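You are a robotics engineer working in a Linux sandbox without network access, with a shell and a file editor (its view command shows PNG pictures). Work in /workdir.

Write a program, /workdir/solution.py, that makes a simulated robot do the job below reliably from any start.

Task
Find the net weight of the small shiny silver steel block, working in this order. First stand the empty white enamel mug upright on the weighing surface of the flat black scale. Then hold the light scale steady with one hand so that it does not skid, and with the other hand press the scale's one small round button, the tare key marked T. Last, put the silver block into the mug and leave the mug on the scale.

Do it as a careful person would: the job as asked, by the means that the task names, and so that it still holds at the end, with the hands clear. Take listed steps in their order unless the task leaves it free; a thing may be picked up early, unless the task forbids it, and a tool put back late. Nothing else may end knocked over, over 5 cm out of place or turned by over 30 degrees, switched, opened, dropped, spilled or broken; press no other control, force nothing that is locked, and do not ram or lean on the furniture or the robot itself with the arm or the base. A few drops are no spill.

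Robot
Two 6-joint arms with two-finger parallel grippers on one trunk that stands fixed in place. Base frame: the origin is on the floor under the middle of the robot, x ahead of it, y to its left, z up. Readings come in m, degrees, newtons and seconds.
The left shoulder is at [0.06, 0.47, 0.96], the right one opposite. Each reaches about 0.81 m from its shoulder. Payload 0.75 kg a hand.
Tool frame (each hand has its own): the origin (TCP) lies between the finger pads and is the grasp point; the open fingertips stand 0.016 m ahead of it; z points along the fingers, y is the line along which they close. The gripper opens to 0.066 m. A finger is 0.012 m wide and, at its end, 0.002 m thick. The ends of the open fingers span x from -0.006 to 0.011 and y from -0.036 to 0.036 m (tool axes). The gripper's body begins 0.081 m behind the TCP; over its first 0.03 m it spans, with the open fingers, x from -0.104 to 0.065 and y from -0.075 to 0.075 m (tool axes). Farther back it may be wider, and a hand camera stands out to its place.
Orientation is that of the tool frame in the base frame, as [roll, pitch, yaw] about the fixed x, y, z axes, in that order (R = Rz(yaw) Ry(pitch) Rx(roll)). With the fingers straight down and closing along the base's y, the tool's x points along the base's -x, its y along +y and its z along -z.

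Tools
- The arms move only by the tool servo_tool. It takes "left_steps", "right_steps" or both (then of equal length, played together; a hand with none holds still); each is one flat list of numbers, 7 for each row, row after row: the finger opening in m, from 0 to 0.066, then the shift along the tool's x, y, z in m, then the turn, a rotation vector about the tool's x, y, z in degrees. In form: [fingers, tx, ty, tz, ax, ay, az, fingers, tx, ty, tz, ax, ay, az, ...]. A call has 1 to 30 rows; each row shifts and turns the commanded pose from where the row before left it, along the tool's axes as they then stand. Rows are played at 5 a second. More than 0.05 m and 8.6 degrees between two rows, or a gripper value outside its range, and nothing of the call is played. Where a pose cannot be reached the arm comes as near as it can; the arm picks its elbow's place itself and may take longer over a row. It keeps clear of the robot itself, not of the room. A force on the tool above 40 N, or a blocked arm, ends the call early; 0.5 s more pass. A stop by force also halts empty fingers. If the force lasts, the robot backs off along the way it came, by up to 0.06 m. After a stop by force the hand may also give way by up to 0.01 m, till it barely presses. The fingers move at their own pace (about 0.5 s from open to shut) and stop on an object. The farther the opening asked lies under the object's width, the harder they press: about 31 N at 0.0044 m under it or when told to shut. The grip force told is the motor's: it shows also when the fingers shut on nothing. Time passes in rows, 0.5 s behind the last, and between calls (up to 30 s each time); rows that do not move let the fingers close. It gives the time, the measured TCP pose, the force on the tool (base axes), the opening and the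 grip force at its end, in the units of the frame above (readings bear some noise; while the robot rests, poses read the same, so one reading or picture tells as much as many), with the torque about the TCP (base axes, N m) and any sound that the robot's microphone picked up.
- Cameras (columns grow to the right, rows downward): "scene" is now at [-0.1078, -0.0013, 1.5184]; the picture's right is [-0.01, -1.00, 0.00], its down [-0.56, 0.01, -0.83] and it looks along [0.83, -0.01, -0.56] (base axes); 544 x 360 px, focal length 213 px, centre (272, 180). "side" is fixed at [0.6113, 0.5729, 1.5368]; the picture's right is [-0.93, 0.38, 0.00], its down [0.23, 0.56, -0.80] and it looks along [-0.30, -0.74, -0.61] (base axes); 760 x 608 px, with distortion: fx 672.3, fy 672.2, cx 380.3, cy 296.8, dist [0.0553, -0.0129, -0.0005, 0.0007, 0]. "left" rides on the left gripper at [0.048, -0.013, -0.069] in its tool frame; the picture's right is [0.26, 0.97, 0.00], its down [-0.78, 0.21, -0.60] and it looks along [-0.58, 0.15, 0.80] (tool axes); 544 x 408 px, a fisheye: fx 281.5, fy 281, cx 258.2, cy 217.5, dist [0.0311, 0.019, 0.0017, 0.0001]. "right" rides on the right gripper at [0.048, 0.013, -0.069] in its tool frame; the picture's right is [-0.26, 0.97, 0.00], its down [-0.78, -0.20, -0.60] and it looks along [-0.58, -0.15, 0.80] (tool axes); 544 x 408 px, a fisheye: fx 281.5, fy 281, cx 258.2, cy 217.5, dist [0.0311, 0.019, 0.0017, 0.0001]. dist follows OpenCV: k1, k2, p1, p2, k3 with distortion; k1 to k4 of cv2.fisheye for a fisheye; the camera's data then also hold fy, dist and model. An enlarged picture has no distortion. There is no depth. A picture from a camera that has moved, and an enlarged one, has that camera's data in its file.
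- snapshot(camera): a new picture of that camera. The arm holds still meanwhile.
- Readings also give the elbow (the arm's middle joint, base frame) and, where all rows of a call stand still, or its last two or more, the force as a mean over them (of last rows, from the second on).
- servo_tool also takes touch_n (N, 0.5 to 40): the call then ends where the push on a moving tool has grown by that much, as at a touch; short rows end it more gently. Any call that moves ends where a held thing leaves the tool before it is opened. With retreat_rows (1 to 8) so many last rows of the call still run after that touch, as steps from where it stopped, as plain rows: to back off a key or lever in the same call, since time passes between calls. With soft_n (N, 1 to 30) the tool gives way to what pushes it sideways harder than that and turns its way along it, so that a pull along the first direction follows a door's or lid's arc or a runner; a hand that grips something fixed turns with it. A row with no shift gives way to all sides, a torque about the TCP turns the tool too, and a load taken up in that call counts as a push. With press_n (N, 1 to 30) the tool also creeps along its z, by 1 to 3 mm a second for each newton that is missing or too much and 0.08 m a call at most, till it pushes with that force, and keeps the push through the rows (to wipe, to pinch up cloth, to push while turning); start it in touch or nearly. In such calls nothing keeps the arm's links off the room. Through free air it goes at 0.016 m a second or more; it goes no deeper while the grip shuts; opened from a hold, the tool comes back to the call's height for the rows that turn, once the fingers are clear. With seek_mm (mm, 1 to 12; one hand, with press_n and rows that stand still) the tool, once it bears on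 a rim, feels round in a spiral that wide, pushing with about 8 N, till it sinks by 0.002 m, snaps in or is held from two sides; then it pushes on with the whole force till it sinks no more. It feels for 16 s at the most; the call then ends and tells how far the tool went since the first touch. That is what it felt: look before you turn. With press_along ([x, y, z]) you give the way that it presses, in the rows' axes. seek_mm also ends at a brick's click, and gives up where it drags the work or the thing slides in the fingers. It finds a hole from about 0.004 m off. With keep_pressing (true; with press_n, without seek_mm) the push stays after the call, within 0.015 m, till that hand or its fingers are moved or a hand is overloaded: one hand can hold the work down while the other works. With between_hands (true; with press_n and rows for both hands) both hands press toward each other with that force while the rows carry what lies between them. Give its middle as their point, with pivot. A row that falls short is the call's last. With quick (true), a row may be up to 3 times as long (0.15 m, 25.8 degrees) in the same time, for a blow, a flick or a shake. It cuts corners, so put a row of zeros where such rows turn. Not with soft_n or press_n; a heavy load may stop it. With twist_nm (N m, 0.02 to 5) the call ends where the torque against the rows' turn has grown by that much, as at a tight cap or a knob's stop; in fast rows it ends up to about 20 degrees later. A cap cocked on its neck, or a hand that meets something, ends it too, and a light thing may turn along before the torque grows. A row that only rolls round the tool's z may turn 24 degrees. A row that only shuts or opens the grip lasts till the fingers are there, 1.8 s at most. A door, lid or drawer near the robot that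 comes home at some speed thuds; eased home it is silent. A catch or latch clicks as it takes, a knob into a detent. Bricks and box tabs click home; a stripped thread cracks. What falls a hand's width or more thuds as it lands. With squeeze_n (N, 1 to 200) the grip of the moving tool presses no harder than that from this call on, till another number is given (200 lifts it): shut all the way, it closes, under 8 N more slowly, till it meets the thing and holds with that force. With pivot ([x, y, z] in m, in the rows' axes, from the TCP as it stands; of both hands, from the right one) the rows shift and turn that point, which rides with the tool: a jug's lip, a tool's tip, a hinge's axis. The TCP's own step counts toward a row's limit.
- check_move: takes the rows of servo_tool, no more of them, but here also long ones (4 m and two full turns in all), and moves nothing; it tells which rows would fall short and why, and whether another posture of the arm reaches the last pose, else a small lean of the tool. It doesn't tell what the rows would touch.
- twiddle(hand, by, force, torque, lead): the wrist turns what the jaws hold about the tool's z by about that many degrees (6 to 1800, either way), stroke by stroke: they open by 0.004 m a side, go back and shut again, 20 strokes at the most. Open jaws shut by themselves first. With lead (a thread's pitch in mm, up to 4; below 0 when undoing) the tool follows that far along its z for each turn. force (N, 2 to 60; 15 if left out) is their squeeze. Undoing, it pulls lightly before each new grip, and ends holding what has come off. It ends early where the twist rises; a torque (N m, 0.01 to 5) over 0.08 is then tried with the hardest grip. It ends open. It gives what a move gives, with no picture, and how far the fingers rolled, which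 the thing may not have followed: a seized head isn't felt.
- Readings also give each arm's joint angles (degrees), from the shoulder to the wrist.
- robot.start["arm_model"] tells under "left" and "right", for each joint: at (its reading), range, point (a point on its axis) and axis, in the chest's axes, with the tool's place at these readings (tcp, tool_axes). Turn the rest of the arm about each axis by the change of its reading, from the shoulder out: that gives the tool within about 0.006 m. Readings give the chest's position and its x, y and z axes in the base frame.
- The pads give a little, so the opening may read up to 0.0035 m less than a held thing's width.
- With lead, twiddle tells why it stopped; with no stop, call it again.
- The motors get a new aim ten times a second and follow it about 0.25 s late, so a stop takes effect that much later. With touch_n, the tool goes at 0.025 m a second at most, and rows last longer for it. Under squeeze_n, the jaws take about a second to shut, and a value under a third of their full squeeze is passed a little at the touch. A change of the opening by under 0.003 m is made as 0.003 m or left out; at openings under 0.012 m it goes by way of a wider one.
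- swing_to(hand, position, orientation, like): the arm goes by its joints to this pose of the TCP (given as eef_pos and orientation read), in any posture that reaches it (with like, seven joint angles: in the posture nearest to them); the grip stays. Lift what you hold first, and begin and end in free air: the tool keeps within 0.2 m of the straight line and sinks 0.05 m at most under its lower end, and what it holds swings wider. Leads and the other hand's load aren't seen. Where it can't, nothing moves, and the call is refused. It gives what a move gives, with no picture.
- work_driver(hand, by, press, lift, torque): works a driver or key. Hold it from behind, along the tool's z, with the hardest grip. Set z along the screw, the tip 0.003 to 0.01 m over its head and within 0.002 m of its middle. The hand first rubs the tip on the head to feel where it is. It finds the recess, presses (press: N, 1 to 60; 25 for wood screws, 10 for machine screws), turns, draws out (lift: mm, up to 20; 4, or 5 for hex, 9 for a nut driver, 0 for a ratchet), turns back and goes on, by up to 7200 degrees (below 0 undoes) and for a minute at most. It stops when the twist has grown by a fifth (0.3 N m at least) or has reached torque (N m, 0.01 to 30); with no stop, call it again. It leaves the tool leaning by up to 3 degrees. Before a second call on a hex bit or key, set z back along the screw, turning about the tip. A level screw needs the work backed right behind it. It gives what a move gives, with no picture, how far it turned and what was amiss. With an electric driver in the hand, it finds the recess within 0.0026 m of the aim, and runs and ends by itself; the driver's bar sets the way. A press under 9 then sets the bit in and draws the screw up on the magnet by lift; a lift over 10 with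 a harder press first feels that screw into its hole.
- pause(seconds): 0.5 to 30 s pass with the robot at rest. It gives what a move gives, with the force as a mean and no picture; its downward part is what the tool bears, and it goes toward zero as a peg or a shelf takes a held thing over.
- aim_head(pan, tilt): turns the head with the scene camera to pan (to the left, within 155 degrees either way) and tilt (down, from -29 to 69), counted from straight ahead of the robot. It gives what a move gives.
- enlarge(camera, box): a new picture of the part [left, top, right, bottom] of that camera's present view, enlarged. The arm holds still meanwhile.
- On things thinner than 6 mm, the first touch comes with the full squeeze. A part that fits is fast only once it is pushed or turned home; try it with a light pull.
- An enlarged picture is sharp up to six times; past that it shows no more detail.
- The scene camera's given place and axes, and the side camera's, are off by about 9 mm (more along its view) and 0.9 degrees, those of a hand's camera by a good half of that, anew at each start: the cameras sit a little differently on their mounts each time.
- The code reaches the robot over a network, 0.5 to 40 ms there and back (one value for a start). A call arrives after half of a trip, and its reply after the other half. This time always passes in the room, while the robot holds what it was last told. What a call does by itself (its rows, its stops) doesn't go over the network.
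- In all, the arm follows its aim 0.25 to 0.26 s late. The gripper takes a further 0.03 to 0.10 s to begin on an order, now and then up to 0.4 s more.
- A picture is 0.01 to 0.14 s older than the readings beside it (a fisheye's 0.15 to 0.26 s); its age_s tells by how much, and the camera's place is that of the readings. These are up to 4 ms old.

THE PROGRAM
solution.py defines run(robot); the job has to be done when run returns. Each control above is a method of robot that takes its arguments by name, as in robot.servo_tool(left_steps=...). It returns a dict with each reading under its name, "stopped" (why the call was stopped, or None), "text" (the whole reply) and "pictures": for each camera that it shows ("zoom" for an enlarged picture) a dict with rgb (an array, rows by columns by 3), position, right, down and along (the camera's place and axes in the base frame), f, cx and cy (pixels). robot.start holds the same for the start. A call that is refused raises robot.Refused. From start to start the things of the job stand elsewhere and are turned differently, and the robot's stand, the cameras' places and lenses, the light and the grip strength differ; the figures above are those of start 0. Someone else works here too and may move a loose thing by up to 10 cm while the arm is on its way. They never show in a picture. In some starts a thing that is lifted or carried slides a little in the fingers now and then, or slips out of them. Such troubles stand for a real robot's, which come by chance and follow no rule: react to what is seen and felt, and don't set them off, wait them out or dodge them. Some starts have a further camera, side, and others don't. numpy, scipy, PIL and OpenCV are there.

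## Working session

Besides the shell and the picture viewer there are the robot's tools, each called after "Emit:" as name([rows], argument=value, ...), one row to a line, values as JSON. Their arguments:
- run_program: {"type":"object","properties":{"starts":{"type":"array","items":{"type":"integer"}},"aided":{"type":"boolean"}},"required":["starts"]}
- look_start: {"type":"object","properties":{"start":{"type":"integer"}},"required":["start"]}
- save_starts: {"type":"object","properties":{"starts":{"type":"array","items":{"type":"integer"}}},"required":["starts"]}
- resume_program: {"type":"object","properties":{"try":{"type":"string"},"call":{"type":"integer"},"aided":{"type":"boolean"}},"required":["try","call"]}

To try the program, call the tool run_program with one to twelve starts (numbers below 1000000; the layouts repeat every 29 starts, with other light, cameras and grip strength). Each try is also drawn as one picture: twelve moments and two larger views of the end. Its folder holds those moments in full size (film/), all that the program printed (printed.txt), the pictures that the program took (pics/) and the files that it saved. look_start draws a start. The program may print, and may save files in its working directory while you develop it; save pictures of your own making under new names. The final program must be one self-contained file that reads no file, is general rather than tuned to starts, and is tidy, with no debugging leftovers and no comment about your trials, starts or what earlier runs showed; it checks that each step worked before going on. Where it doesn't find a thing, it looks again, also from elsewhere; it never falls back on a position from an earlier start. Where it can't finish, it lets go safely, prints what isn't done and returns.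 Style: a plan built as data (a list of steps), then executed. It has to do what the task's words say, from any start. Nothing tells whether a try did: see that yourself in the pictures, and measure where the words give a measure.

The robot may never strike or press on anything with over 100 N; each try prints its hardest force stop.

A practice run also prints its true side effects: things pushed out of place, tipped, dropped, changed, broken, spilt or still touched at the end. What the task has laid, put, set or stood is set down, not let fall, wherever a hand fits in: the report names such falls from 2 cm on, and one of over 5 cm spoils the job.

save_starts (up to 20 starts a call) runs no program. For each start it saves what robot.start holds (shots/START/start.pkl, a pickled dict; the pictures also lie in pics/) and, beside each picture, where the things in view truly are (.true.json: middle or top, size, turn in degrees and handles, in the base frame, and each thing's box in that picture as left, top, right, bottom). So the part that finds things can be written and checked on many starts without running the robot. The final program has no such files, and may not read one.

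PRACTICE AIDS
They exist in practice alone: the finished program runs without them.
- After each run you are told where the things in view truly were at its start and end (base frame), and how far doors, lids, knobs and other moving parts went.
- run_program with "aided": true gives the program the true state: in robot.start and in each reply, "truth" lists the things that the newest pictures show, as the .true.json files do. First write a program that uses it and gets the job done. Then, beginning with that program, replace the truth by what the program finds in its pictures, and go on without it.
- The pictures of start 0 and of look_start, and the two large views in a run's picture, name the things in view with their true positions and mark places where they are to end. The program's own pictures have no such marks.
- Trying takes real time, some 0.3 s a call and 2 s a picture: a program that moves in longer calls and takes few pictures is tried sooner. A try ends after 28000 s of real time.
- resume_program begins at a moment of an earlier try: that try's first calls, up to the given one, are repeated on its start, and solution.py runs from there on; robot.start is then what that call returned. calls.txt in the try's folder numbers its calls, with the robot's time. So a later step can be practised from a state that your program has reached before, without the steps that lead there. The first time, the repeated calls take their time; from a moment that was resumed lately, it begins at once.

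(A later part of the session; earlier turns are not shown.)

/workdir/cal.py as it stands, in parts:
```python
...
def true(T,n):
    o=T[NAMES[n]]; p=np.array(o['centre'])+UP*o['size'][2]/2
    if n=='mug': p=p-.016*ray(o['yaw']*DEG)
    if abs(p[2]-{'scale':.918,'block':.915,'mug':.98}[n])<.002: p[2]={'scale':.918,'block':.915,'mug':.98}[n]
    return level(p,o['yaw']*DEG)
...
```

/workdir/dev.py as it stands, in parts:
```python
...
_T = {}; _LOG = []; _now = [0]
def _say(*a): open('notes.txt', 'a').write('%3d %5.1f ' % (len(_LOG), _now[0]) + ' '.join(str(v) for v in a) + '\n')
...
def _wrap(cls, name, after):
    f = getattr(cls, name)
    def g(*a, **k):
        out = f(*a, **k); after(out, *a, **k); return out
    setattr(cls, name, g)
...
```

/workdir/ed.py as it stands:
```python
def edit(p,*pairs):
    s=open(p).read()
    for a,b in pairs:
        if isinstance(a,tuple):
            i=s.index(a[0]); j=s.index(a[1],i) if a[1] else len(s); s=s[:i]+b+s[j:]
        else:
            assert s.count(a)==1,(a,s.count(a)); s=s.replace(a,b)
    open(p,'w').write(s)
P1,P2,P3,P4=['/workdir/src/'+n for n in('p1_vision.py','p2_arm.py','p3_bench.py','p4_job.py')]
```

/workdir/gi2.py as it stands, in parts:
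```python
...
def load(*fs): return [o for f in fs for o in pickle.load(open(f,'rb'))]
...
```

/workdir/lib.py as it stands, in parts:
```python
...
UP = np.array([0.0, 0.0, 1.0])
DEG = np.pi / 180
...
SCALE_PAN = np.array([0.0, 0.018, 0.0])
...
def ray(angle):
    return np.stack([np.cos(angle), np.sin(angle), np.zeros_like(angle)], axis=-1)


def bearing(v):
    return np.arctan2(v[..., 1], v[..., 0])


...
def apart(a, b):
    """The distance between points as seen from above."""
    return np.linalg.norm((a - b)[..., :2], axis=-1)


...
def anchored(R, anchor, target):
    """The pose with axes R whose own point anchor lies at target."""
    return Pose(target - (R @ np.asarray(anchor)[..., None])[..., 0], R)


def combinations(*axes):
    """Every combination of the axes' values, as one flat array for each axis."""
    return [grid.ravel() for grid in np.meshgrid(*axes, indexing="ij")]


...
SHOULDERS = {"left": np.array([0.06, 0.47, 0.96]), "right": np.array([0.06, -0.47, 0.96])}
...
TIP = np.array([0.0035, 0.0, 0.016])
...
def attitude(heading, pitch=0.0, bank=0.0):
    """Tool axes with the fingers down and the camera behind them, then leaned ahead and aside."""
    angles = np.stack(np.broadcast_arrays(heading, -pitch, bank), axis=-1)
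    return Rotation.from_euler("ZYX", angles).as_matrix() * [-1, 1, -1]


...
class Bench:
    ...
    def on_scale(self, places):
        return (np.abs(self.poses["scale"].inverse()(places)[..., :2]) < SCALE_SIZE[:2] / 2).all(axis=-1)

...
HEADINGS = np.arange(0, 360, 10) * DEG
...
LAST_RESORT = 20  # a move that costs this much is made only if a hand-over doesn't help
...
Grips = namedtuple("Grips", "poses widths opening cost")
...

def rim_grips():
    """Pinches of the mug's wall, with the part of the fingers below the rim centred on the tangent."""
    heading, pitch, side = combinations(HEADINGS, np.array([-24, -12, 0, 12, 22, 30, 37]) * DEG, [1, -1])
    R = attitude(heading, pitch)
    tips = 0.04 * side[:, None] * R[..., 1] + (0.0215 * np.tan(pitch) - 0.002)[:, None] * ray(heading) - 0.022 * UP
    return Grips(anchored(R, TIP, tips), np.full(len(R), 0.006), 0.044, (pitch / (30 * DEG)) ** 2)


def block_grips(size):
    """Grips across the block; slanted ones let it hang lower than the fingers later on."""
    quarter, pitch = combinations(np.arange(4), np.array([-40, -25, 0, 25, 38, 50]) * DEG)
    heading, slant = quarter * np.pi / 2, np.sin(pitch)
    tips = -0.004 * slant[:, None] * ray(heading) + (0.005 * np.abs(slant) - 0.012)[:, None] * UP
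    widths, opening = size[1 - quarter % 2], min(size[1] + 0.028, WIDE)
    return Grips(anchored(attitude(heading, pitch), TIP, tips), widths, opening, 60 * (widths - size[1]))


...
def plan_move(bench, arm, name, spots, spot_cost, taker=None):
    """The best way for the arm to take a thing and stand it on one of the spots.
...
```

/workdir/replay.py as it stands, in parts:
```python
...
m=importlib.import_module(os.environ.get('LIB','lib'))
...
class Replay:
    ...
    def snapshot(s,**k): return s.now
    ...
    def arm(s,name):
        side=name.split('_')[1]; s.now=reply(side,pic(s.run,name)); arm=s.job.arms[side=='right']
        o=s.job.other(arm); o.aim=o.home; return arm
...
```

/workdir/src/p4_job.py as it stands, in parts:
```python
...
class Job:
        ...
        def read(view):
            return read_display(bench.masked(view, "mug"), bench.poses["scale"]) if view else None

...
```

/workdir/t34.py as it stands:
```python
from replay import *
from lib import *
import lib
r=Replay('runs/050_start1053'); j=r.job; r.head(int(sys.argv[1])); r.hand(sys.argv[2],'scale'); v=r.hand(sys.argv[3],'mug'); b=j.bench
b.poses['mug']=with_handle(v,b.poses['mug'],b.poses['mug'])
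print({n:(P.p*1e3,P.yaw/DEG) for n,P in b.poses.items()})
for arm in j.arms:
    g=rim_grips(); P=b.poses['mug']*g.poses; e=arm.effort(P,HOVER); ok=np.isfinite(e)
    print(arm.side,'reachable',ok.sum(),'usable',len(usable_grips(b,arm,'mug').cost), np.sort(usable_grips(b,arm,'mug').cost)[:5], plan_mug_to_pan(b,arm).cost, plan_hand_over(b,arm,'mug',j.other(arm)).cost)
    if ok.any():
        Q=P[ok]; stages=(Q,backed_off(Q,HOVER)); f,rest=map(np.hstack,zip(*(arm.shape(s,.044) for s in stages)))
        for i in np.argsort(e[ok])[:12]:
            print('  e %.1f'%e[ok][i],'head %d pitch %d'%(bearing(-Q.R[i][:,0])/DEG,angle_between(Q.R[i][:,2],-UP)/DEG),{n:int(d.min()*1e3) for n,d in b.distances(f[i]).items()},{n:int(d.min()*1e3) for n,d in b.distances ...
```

View /tmp/a.png

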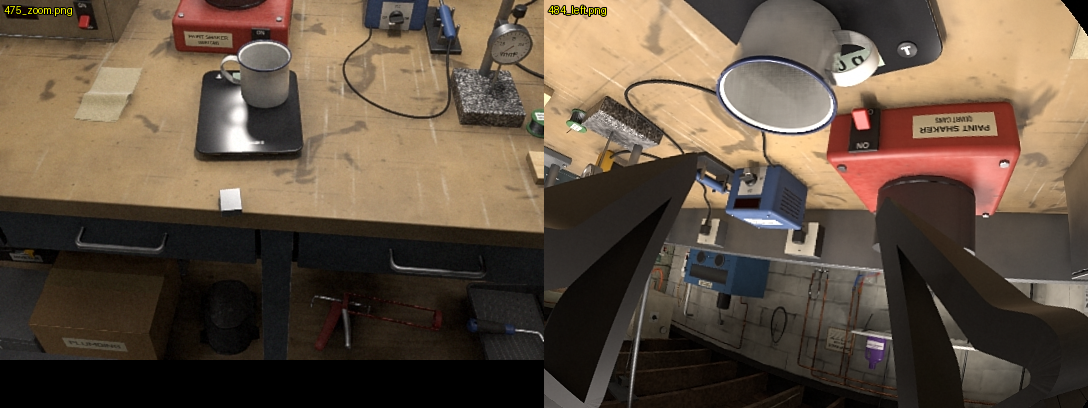

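```bash
cd /workdir && python3 - <<'E'
import json,glob
f=sorted(glob.glob('shots/*/pics/*scene*.true.json'))[0]; d=json.load(open(f)); T=d['things'] if isinstance(d,dict) and 'things' in d else d
for o in T:
    if 'scale' in o['name'] or 'mug' in o['name']: print(json.dumps(o)[:700])
E
grep -h "has been moved\|is not where it was\|can't be brought" runs/0{32,34,38,41,44}_*/printed.txt | sort | uniq -c; cat > t35.py <<'E'
import pickle,glob,numpy as np
# true jumps of the mug while it stood on the scale (aided logs)
for f in sorted(glob.glob('runs/0[2-5]*/log.pkl')):
    notes=open(f.replace('log.pkl','notes.txt')).read()
    if 'DROP' in notes or 'mug has been moved' not in notes and 'mug is not where' not in notes: continue
    L=pickle.load(open(f,'rb')); last=None; T={}
    for n,kn,k,r in L:
        if n=='locate': continue
        t=r.get('truth') or []; T.update({o['name']:o for o in (t['things'] if isinstance(t,dict) and 'things' in t else t)})
        if 'enamel mug' in T and 'parts scale' in T:
            c=np.array(T['enamel mug']['centre'])
            if last is not None and abs(last[2]-.958)<.003 and np.linalg.norm(c-last)>.015 and r.get('left_width',1)>.02 and r.get('right_width',1)>.02:
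                s=T['parts scale']; y=np.radians(s['yaw']); d=c[:2]-s['centre'][:2]
                print(f[5:18],last,c,'local',np.round([d@[np.cos(y),np.sin(y)],d@[-np.sin(y),np.cos(y)]-.018],3))
            last=c
E
python3 t35.py
```

```text
{"name": "enamel mug", "centre": [0.449, -0.153, 0.94], "size": [0.118, 0.086, 0.08], "yaw": -136.0, "tilt": 0, "foot_top_z": [0.9, 0.98], "handles": [[0.408, -0.193, 0.951]], "box": [293, 207, 323, 239]}
{"name": "parts scale pan", "top": [0.532, 0.12, 0.918], "size": [0.146, 0.14], "yaw": -103.0}
{"name": "parts scale", "centre": [0.515, 0.124, 0.909], "size": [0.17, 0.22, 0.018], "yaw": -103.0, "tilt": 0, "foot_top_z": [0.9, 0.918], "box": [202, 198, 261, 243]}
{"name": "parts scale tare button", "centre": [0.419, 0.09, 0.919], "handles": [[0.419, 0.09, 0.921]], "moves": "slides", "axis": [0.0, 0.0, -1.0], "now": -0.0, "shut_open": [0.0, 0.002]}
      1 Trying to have the scale within reach of both hands: the scale has been moved
      6 Trying to hold the scale and press its tare key: the mug has been moved
      2 Trying to put the block into the mug: the block can't be brought to its place
      8 Trying to put the block into the mug: the block is not where it was
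     16 Trying to stand the mug on the scale: the mug can't be brought to its place
     12 Trying to stand the mug on the scale: the mug is not where it was
028_start187/ [0.34  0.091 0.958] [0.367 0.109 0.958] local [ 0.006 -0.008]
028_start187/ [0.367 0.109 0.958] [0.391 0.125 0.958] local [ 0.022 -0.032]
028_start193/ [0.511 0.172 0.958] [0.525 0.202 0.958] local [ 0.001 -0.032]
028_start193/ [0.525 0.202 0.958] [0.537 0.229 0.958] local [-0.009 -0.06 ]
029_start178/ [0.455 0.111 0.958] [0.459 0.168 0.958] local [ 0.006 -0.057]
029_start39/l [0.525 0.224 0.958] [0.499 0.239 0.958] local [ 0.    -0.018]
```

```bash
cd /workdir && python3 - <<'E'
from ed import *
edit(P3,
(("def rim_grips():","def block_grips("),'''def rim_grips():
    """Pinches of the mug's wall, with the part of the fingers below the rim centred on the tangent.

    The most slanted ones reach farthest, but take less of the wall.
    """
    heading, pitch, side = combinations(HEADINGS, np.array([-24, -12, 0, 12, 22, 30, 37, 50]) * DEG, [1, -1])
    R, far = attitude(heading, pitch), pitch > 40 * DEG
    depth = np.where(far, 0.016, 0.022)[:, None]
    tips = 0.04 * side[:, None] * R[..., 1] + (depth * np.tan(pitch)[:, None] - 0.0024) * ray(heading) - depth * UP
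    return Grips(anchored(R, TIP, tips), np.full(len(R), 0.006), 0.044, (pitch / (30 * DEG)) ** 2 + LAST_RESORT * far)


'''))
E
cat > far.py <<'E'


# dev: first stand the mug far off the pan's middle with the far grip, then let the job go on
_rg, _pmp, _n = rim_grips, plan_mug_to_pan, []
def rim_grips():
    g = _rg(); far = g.cost >= LAST_RESORT
    return g if _n else g._replace(cost=np.where(far, g.cost - LAST_RESORT, g.cost + 15))
def plan_mug_to_pan(bench, arm):
    if _n: return _pmp(bench, arm)
    S = bench.poses['scale']; mid = S(SCALE_PAN); near = min(SHOULDERS.values(), key=lambda s: apart(s, mid))
    spots = mid + np.array([.06, .05, .04])[:, None] * ray(bearing(mid - near))
    return plan_move(bench, arm, 'mug', spots, np.array([0., 6, 12]))
def _dl(o, j):
    if j.bench.on_scale(j.bench.poses['mug'].p) and apart(j.bench.poses['mug'].p, j.bench.poses['scale'](SCALE_PAN)) > .035: _n.append(1)
_wrap(Job, 'deliver', _dl)
def _cl(o, j, *a, **k):
    if j.load.name == 'mug':
        j.robot.snapshot(camera='scene'); m = _T['enamel mug']; _say('   HANG', m['centre'], m['tilt'], 'w', j.load.arm.width)
_wrap(Job, 'check_load', _cl)
E
./mk dev far.py; awk 'length>120' lib.py; python3 t34.py 475 480_left 484_left | cut -c1-250 | head -8
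```

```text
1661 lib.py
{'scale': (array([594.9, 113.9, 914.5]), np.float64(96.43416881405923)), 'mug': (array([633.1,  91.1, 992.7]), np.float64(87.0)), 'block': (array([388.4, 118.9, 912.3]), np.float64(10.095830394355582))}
left reachable 16 usable 12 [23.2 23.2 23.4 23.4 23.9] 23.21977692131897 24.576883689456878
  e 0.4 head -22 pitch 50 {'bench': 76, 'scale': 58, 'mug': 0, 'handle': 4, 'block': 196} {'bench': 92, 'scale': 74, 'mug': 36, 'handle': 48, 'block': 161} 147 171
  e 0.4 head -13 pitch 50 {'bench': 76, 'scale': 58, 'mug': 0, 'handle': 0, 'block': 197} {'bench': 92, 'scale': 74, 'mug': 36, 'handle': 56, 'block': 152} 155 190
  e 0.4 head -43 pitch 50 {'bench': 76, 'scale': 58, 'mug': 0, 'handle': 24, 'block': 163} {'bench': 92, 'scale': 74, 'mug': 36, 'handle': 42, 'block': 134} 204 204
  e 0.4 head -53 pitch 50 {'bench': 76, 'scale': 58, 'mug': 0, 'handle': 20, 'block': 155} {'bench': 92, 'scale': 74, 'mug': 36, 'handle': 38, 'block': 139} 202 196
  e 0.6 head -33 pitch 50 {'bench': 76, 'scale': 58, 'mug': 0, 'handle': 8, 'block': 198} {'bench': 92, 'scale': 74, 'mug': 36, 'handle': 42, 'block': 173} 140 155
  e 0.6 head -33 pitch 50 {'bench': 76, 'scale': 58, 'mug': 0, 'handle': 29, 'block': 175} {'bench': 92, 'scale': 74, 'mug': 36, 'handle': 47, 'block': 132} 204 213
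```

Emit:
run_program(starts=[1053,1056,1052,1059], aided=true)

```text
start 1053: the program ran to its end; ended at 319 s after 244 calls; force stops 0; side effects: none; picture: runs/051_start1053/film.png
truly, at the start (base frame, m): enamel mug middle [0.505, -0.089, 0.94], turned 74.0 degrees; parts scale pan top [0.575, 0.107, 0.918], turned 97.0 degrees; parts scale middle [0.593, 0.109, 0.909], turned 97.0 degrees; hydraulic shop press middle [-2.08, -0.47, 0.765], turned 90.0 degrees; parts scale tare button middle [0.672, 0.174, 0.919], slid to -0.0 (shut 0.0, open 0.002); steel spacer block middle [0.425, 0.223, 0.907], turned -9.0 degrees; wire splice with sleeve middle [0.5, -0.55, 0.907], turned 100.0 degrees; tinned lug on a board middle [0.5, -0.37, 0.911], turned -90.0 degrees; solder spool middle [0.6, -0.403, 0.914], turned -90.0 degrees; dial gauge plunger middle [0.65, -0.29, 1.054], slid to -0.0 (shut 0.0, open 0.03); tapper spindle middle [0.56, -0.81, 1.06], slid to 0.0 (shut 0.0, open 0.012)
truly, at the end (base frame, m): enamel mug middle [0.546, 0.101, 0.958], turned 147.0 degrees; parts scale pan top [0.575, 0.108, 0.918], turned 97.0 degrees; parts scale middle [0.593, 0.11, 0.909], turned 97.0 degrees; hydraulic shop press middle [-2.08, -0.47, 0.765], turned 90.0 degrees; parts scale tare button middle [0.672, 0.174, 0.919], slid to -0.0 (shut 0.0, open 0.002); steel spacer block middle [0.576, 0.086, 0.942], turned 161.0 degrees; powder coated bracket middle [0.44, 0.55, 0.917], turned 100.0 degrees; wire splice with sleeve middle [0.5, -0.55, 0.907], turned 100.0 degrees; tinned lug on a board middle [0.5, -0.37, 0.911], turned -90.0 degrees; gummed carburetor middle [0.52, 0.65, 0.926], turned 105.0 degrees; solder spool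 middle [0.6, -0.403, 0.914], turned -90.0 degrees
truly, parts that move: parts scale tare button slides from 0 (shut) to 2 (open) mm: -0 at the start, -0 to 0.9 on the way, -0 at the end; dial gauge plunger slides from 0 (shut) to 30 (open) mm: -0 at the start, -0 to -0 on the way, -0 at the end; tapper spindle slides from 0 (shut) to 12 (open) mm: 0 at the start, 0 to 0 on the way, 0 at the end; paint shaker switch turns from 0 (shut) to 50 (open) degrees: -0 at the start, -0 to -0 on the way, -0 at the end; screwdriver drawer slides from 0 (shut) to 328 (open) mm: -0 at the start, -0 to -0 on the way, -0 at the end; soldering station dial turns from 0 (shut) to 200 (open) degrees: 0 at the start, 0 to 0 on the way, 0 at the end; tape drawer slides from 0 (shut) to 328 (open) mm: 0 at the start, 0 to 0 on the way, 0 at the end; paint shaker cradle turns from -40 (shut) to 40 (open) degrees: -40 at the start, -40 to -40 on the way, -40 at the end
Trying to stand the mug on the scale: the mug can't be brought to its place
Done; the display shows a net weight of 140 g.

start 1056: the program ran to its end; ended at 261 s after 197 calls; force stops 0; side effects: none; picture: runs/051_start1056/film.png
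truly, at the start (base frame, m): enamel mug middle [0.331, -0.121, 0.94], turned 159.0 degrees; parts scale pan top [0.501, 0.093, 0.918], turned 90.0 degrees; parts scale middle [0.519, 0.093, 0.909], turned 90.0 degrees; parts scale tare button middle [0.605, 0.148, 0.919], slid to -0.0 (shut 0.0, open 0.002); steel spacer block middle [0.363, 0.148, 0.907], turned -140.0 degrees; tinned lug on a board middle [0.4, -0.47, 0.911], turned -90.0 degrees; dial gauge plunger middle [0.55, -0.39, 1.054], slid to -0.0 (shut 0.0, open 0.03); solder spool middle [0.5, -0.503, 0.914], turned -90.0 degrees; wire splice with sleeve middle [0.4, -0.65, 0.907], turned 100.0 degrees; dial gauge stand middle [0.563, -0.39, 0.995], turned -90.0 degrees; powder coated bracket middle [0.34, 0.45, 0.917], turned 100.0 degrees; finishing rag middle [0.533, 0.264, 0.902], its own corners [[0.613, 0.228, 0.901], [0.609, 0.228, 0.903], [0.46, 0.231, 0.901], [0.457, 0.234, 0.901]], 55% lying open; tape drawer middle [0.476, 0.202, 0.765], slid to 0.0 (shut 0.0, open 0.328); gummed carburetor middle [0.42, 0.55, 0.926], turned 105.0 degrees
truly, at the end (base frame, m): enamel mug middle [0.477, 0.078, 0.958], turned -139.0 degrees; parts scale pan top [0.501, 0.093, 0.918], turned 90.0 degrees; parts scale middle [0.519, 0.093, 0.909], turned 90.0 degrees; parts scale tare button middle [0.605, 0.148, 0.919], slid to -0.0 (shut 0.0, open 0.002); steel spacer block middle [0.502, 0.08, 0.943], turned -40.0 degrees; powder coated bracket middle [0.34, 0.45, 0.917], turned 100.0 degrees; tinned lug on a board middle [0.4, -0.47, 0.911], turned -90.0 degrees; gummed carburetor middle [0.42, 0.55, 0.926], turned 105.0 degrees; dial gauge plunger middle [0.55, -0.39, 1.054], slid to -0.0 (shut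 0.0, open 0.03); wire splice with sleeve middle [0.4, -0.65, 0.907], turned 100.0 degrees; solder spool middle [0.5, -0.503, 0.914], turned -90.0 degrees; dial gauge stand middle [0.563, -0.39, 0.995], turned -90.0 degrees; finishing rag middle [0.533, 0.264, 0.902], its own corners [[0.613, 0.228, 0.901], [0.609, 0.228, 0.903], [0.46, 0.231, 0.901], [0.457, 0.234, 0.901]], 55% lying open; rusty coat hook middle [0.4, 0.8, 0.919], turned 110.0 degrees
truly, parts that move: parts scale tare button slides from 0 (shut) to 2 (open) mm: -0 at the start, -0 to 1.2 on the way, -0 at the end; dial gauge plunger slides from 0 (shut) to 30 (open) mm: -0 at the start, -0 to -0 on the way, -0 at the end; tape drawer slides from 0 (shut) to 328 (open) mm: 0 at the start, 0 to 0 on the way, 0 at the end; paint shaker switch turns from 0 (shut) to 50 (open) degrees: -0 at the start, -0 to -0 on the way, -0 at the end; ultrasonic cleaner switch turns from 0 (shut) to 50 (open) degrees: -0 at the start, -0 to -0 on the way, -0 at the end; paint shaker cradle turns from -40 (shut) to 40 (open) degrees: -40 at the start, -40 to -40 on the way, -40 at the end; screwdriver drawer slides from 0 (shut) to 328 (open) mm: -0 at the start, -0 to -0 on the way, -0 at the end; soldering station dial turns from 0 (shut) to 200 (open) degrees: 0 at the start, 0 to 0 on the way, 0 at the end
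Done; the display shows a net weight of 140 g.

start 1052: the program ran to its end; ended at 286 s after 200 calls; force stops 0; side effects: none; picture: runs/051_start1052/film.png
truly, at the start (base frame, m): enamel mug middle [0.405, -0.138, 0.94], turned -168.0 degrees; parts scale pan top [0.495, 0.119, 0.918], turned 116.0 degrees; parts scale middle [0.511, 0.127, 0.909], turned 116.0 degrees; hydraulic shop press middle [-2.18, -0.52, 0.765], turned 90.0 degrees; parts scale tare button middle [0.564, 0.214, 0.919], slid to -0.0 (shut 0.0, open 0.002); steel spacer block middle [0.297, 0.106, 0.907], turned 81.0 degrees; finishing rag middle [0.533, 0.314, 0.902], its own corners [[0.613, 0.278, 0.901], [0.609, 0.278, 0.903], [0.46, 0.281, 0.901], [0.457, 0.284, 0.901]], 55% lying open; dial gauge plunger middle [0.55, -0.34, 1.054], slid to -0.0 (shut 0.0, open 0.03); powder coated bracket middle [0.34, 0.5, 0.917], turned 100.0 degrees; tinned lug on a board middle [0.4, -0.42, 0.911], turned -90.0 degrees; dial gauge stand middle [0.563, -0.34, 0.995], turned -90.0 degrees; tape drawer middle [0.476, 0.252, 0.765], slid to 0.0 (shut 0.0, open 0.328); soldering iron lead middle [0.624, -0.194, 0.906]
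truly, at the end (base frame, m): enamel mug middle [0.484, 0.12, 0.958], turned 170.0 degrees; parts scale pan top [0.496, 0.12, 0.918], turned 116.0 degrees; parts scale middle [0.512, 0.128, 0.909], turned 116.0 degrees; hydraulic shop press middle [-2.18, -0.52, 0.765], turned 90.0 degrees; parts scale tare button middle [0.564, 0.215, 0.919], slid to -0.0 (shut 0.0, open 0.002); steel spacer block middle [0.508, 0.104, 0.943], turned -43.0 degrees; powder coated bracket middle [0.34, 0.5, 0.917], turned 100.0 degrees; tinned lug on a board middle [0.4, -0.42, 0.911], turned -90.0 degrees; gummed carburetor middle [0.42, 0.6, 0.926], turned 105.0 degrees; wire splice with sleeve middle [0.4, -0.6, 0.907], turned 100.0 degrees; dial gauge plunger middle [0.55, -0.34, 1.054], slid to -0.0 (shut 0.0, open 0.03); solder spool middle [0.5, -0.453, 0.914], turned -90.0 degrees; dial gauge stand middle [0.563, -0.34, 0.995], turned -90.0 degrees; finishing rag middle [0.533, 0.314, 0.902], its own corners [[0.613, 0.278, 0.901], [0.609, 0.278, 0.903], [0.46, 0.281, 0.901], [0.457, 0.284, 0.901]], 55% lying open
truly, parts that move: parts scale tare button slides from 0 (shut) to 2 (open) mm: -0 at the start, -0 to 1 on the way, -0 at the end; dial gauge plunger slides from 0 (shut) to 30 (open) mm: -0 at the start, -0 to -0 on the way, -0 at the end; tape drawer slides from 0 (shut) to 328 (open) mm: 0 at the start, 0 to 0 on the way, 0 at the end; paint shaker switch turns from 0 (shut) to 50 (open) degrees: -0 at the start, -0 to -0 on the way, -0 at the end; paint shaker cradle turns from -40 (shut) to 40 (open) degrees: -40 at the start, -40 to -40 on the way, -40 at the end; ultrasonic cleaner switch turns from 0 (shut) to 50 (open) degrees: -0 at the start, -0 to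 -0 on the way, -0 at the end; screwdriver drawer slides from 0 (shut) to 328 (open) mm: -0 at the start, -0 to -0 on the way, -0 at the end; soldering station dial turns from 0 (shut) to 200 (open) degrees: 0 at the start, 0 to 0 on the way, 0 at the end
Done; the display shows a net weight of 140 g.

start 1059: the program ran to its end; ended at 294 s after 230 calls; force stops 0; side effects: none; picture: runs/051_start1059/film.png
truly, at the start (base frame, m): enamel mug middle [0.51, -0.097, 0.94], turned 64.0 degrees; parts scale pan top [0.531, 0.194, 0.918], turned -56.0 degrees; parts scale middle [0.516, 0.184, 0.909], turned -56.0 degrees; parts scale tare button middle [0.476, 0.09, 0.919], slid to -0.0 (shut 0.0, open 0.002); steel spacer block middle [0.474, 0.013, 0.907], turned 140.0 degrees; tinned lug on a board middle [0.5, -0.37, 0.911], turned -90.0 degrees; dial gauge plunger middle [0.65, -0.29, 1.054], slid to -0.0 (shut 0.0, open 0.03)
truly, at the end (base frame, m): enamel mug middle [0.541, 0.195, 0.958], turned 11.0 degrees; parts scale pan top [0.531, 0.194, 0.918], turned -56.0 degrees; parts scale middle [0.516, 0.184, 0.909], turned -56.0 degrees; parts scale tare button middle [0.476, 0.09, 0.919], slid to -0.0 (shut 0.0, open 0.002); steel spacer block middle [0.537, 0.186, 0.929], turned 166.0 degrees; powder coated bracket middle [0.44, 0.55, 0.917], turned 100.0 degrees; wire splice with sleeve middle [0.5, -0.55, 0.907], turned 100.0 degrees; tinned lug on a board middle [0.5, -0.37, 0.911], turned -90.0 degrees; gummed carburetor middle [0.52, 0.65, 0.926], turned 105.0 degrees; solder spool middle [0.6, -0.403, 0.914], turned -90.0 degrees
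truly, parts that move: parts scale tare button slides from 0 (shut) to 2 (open) mm: -0 at the start, -0 to 1.5 on the way, -0 at the end; dial gauge plunger slides from 0 (shut) to 30 (open) mm: -0 at the start, -0 to -0 on the way, -0 at the end; paint shaker switch turns from 0 (shut) to 50 (open) degrees: -0 at the start, -0 to -0 on the way, -0 at the end; tape drawer slides from 0 (shut) to 328 (open) mm: 0 at the start, 0 to 0 on the way, 0 at the end; ultrasonic cleaner switch turns from 0 (shut) to 50 (open) degrees: -0 at the start, -0 to -0 on the way, -0 at the end; paint shaker cradle turns from -40 (shut) to 40 (open) degrees: -40 at the start, -40 to -40 on the way, -40 at the end; screwdriver drawer slides from 0 (shut) to 328 (open) mm: 0 at the start, 0 to 0 on the way, 0 at the end; soldering station dial turns from 0 (shut) to 200 (open) degrees: 0 at the start, 0 to 0 on the way, 0 at the end
Trying to stand the mug on the scale: the mug can't be brought to its place
Done; the display shows a net weight of 140 g.
```

```bash
cd /workdir && ./mk final && cmp lib.py solution.py && awk 'length>120' solution.py | wc -l && wc -l solution.py && python3 -m pyflakes solution.py; grep HANG runs/051_*/notes.txt | head -20
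```

```text
1661 lib.py
0
1661 solution.py
runs/051_start1052/notes.txt: 36  35.1    HANG [0.41, -0.139, 0.94] 1 w 0.0078
runs/051_start1052/notes.txt: 38  36.5    HANG [0.412, -0.135, 0.973] 3 w 0.0078
runs/051_start1052/notes.txt: 40  37.7    HANG [0.419, -0.119, 0.981] 3 w 0.0078
runs/051_start1052/notes.txt: 42  39.3    HANG [0.454, -0.053, 0.985] 3 w 0.0078
runs/051_start1052/notes.txt: 44  40.9    HANG [0.493, 0.016, 0.98] 3 w 0.0078
runs/051_start1052/notes.txt: 46  42.5    HANG [0.53, 0.08, 0.98] 3 w 0.0078
runs/051_start1052/notes.txt: 90  86.5    HANG [0.535, 0.079, 0.958] 0 w 0.0048
runs/051_start1052/notes.txt: 92  87.7    HANG [0.533, 0.08, 0.983] 1 w 0.0048
runs/051_start1052/notes.txt: 94  89.3    HANG [0.482, 0.122, 0.977] 2 w 0.0048
runs/051_start1053/notes.txt: 36  37.0    HANG [0.507, -0.084, 0.941] 1 w 0.0076
runs/051_start1053/notes.txt: 38  38.4    HANG [0.504, -0.083, 0.975] 3 w 0.007
runs/051_start1053/notes.txt: 40  39.5    HANG [0.481, -0.054, 0.99] 4 w 0.007
runs/051_start1053/notes.txt: 42  41.2    HANG [0.432, -0.003, 0.984] 3 w 0.007
runs/051_start1053/notes.txt: 81  79.1    HANG [0.435, -0.005, 0.941] 1 w 0.0068
runs/051_start1053/notes.txt: 83  80.5    HANG [0.435, -0.002, 0.973] 4 w 0.006
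runs/051_start1053/notes.txt: 85  81.9    HANG [0.486, 0.022, 0.988] 4 w 0.006
runs/051_start1053/notes.txt: 87  83.5    HANG [0.554, 0.058, 0.981] 4 w 0.006
runs/051_start1053/notes.txt: 89  85.1    HANG [0.623, 0.089, 0.983] 4 w 0.0058
runs/051_start1053/notes.txt:152 136.2    HANG [0.62, 0.091, 0.958] 1 w 0.0076
runs/051_start1053/notes.txt:154 137.4    HANG [0.617, 0.091, 0.975] 3 w 0.0072
python3.13: No module named pyflakes
```

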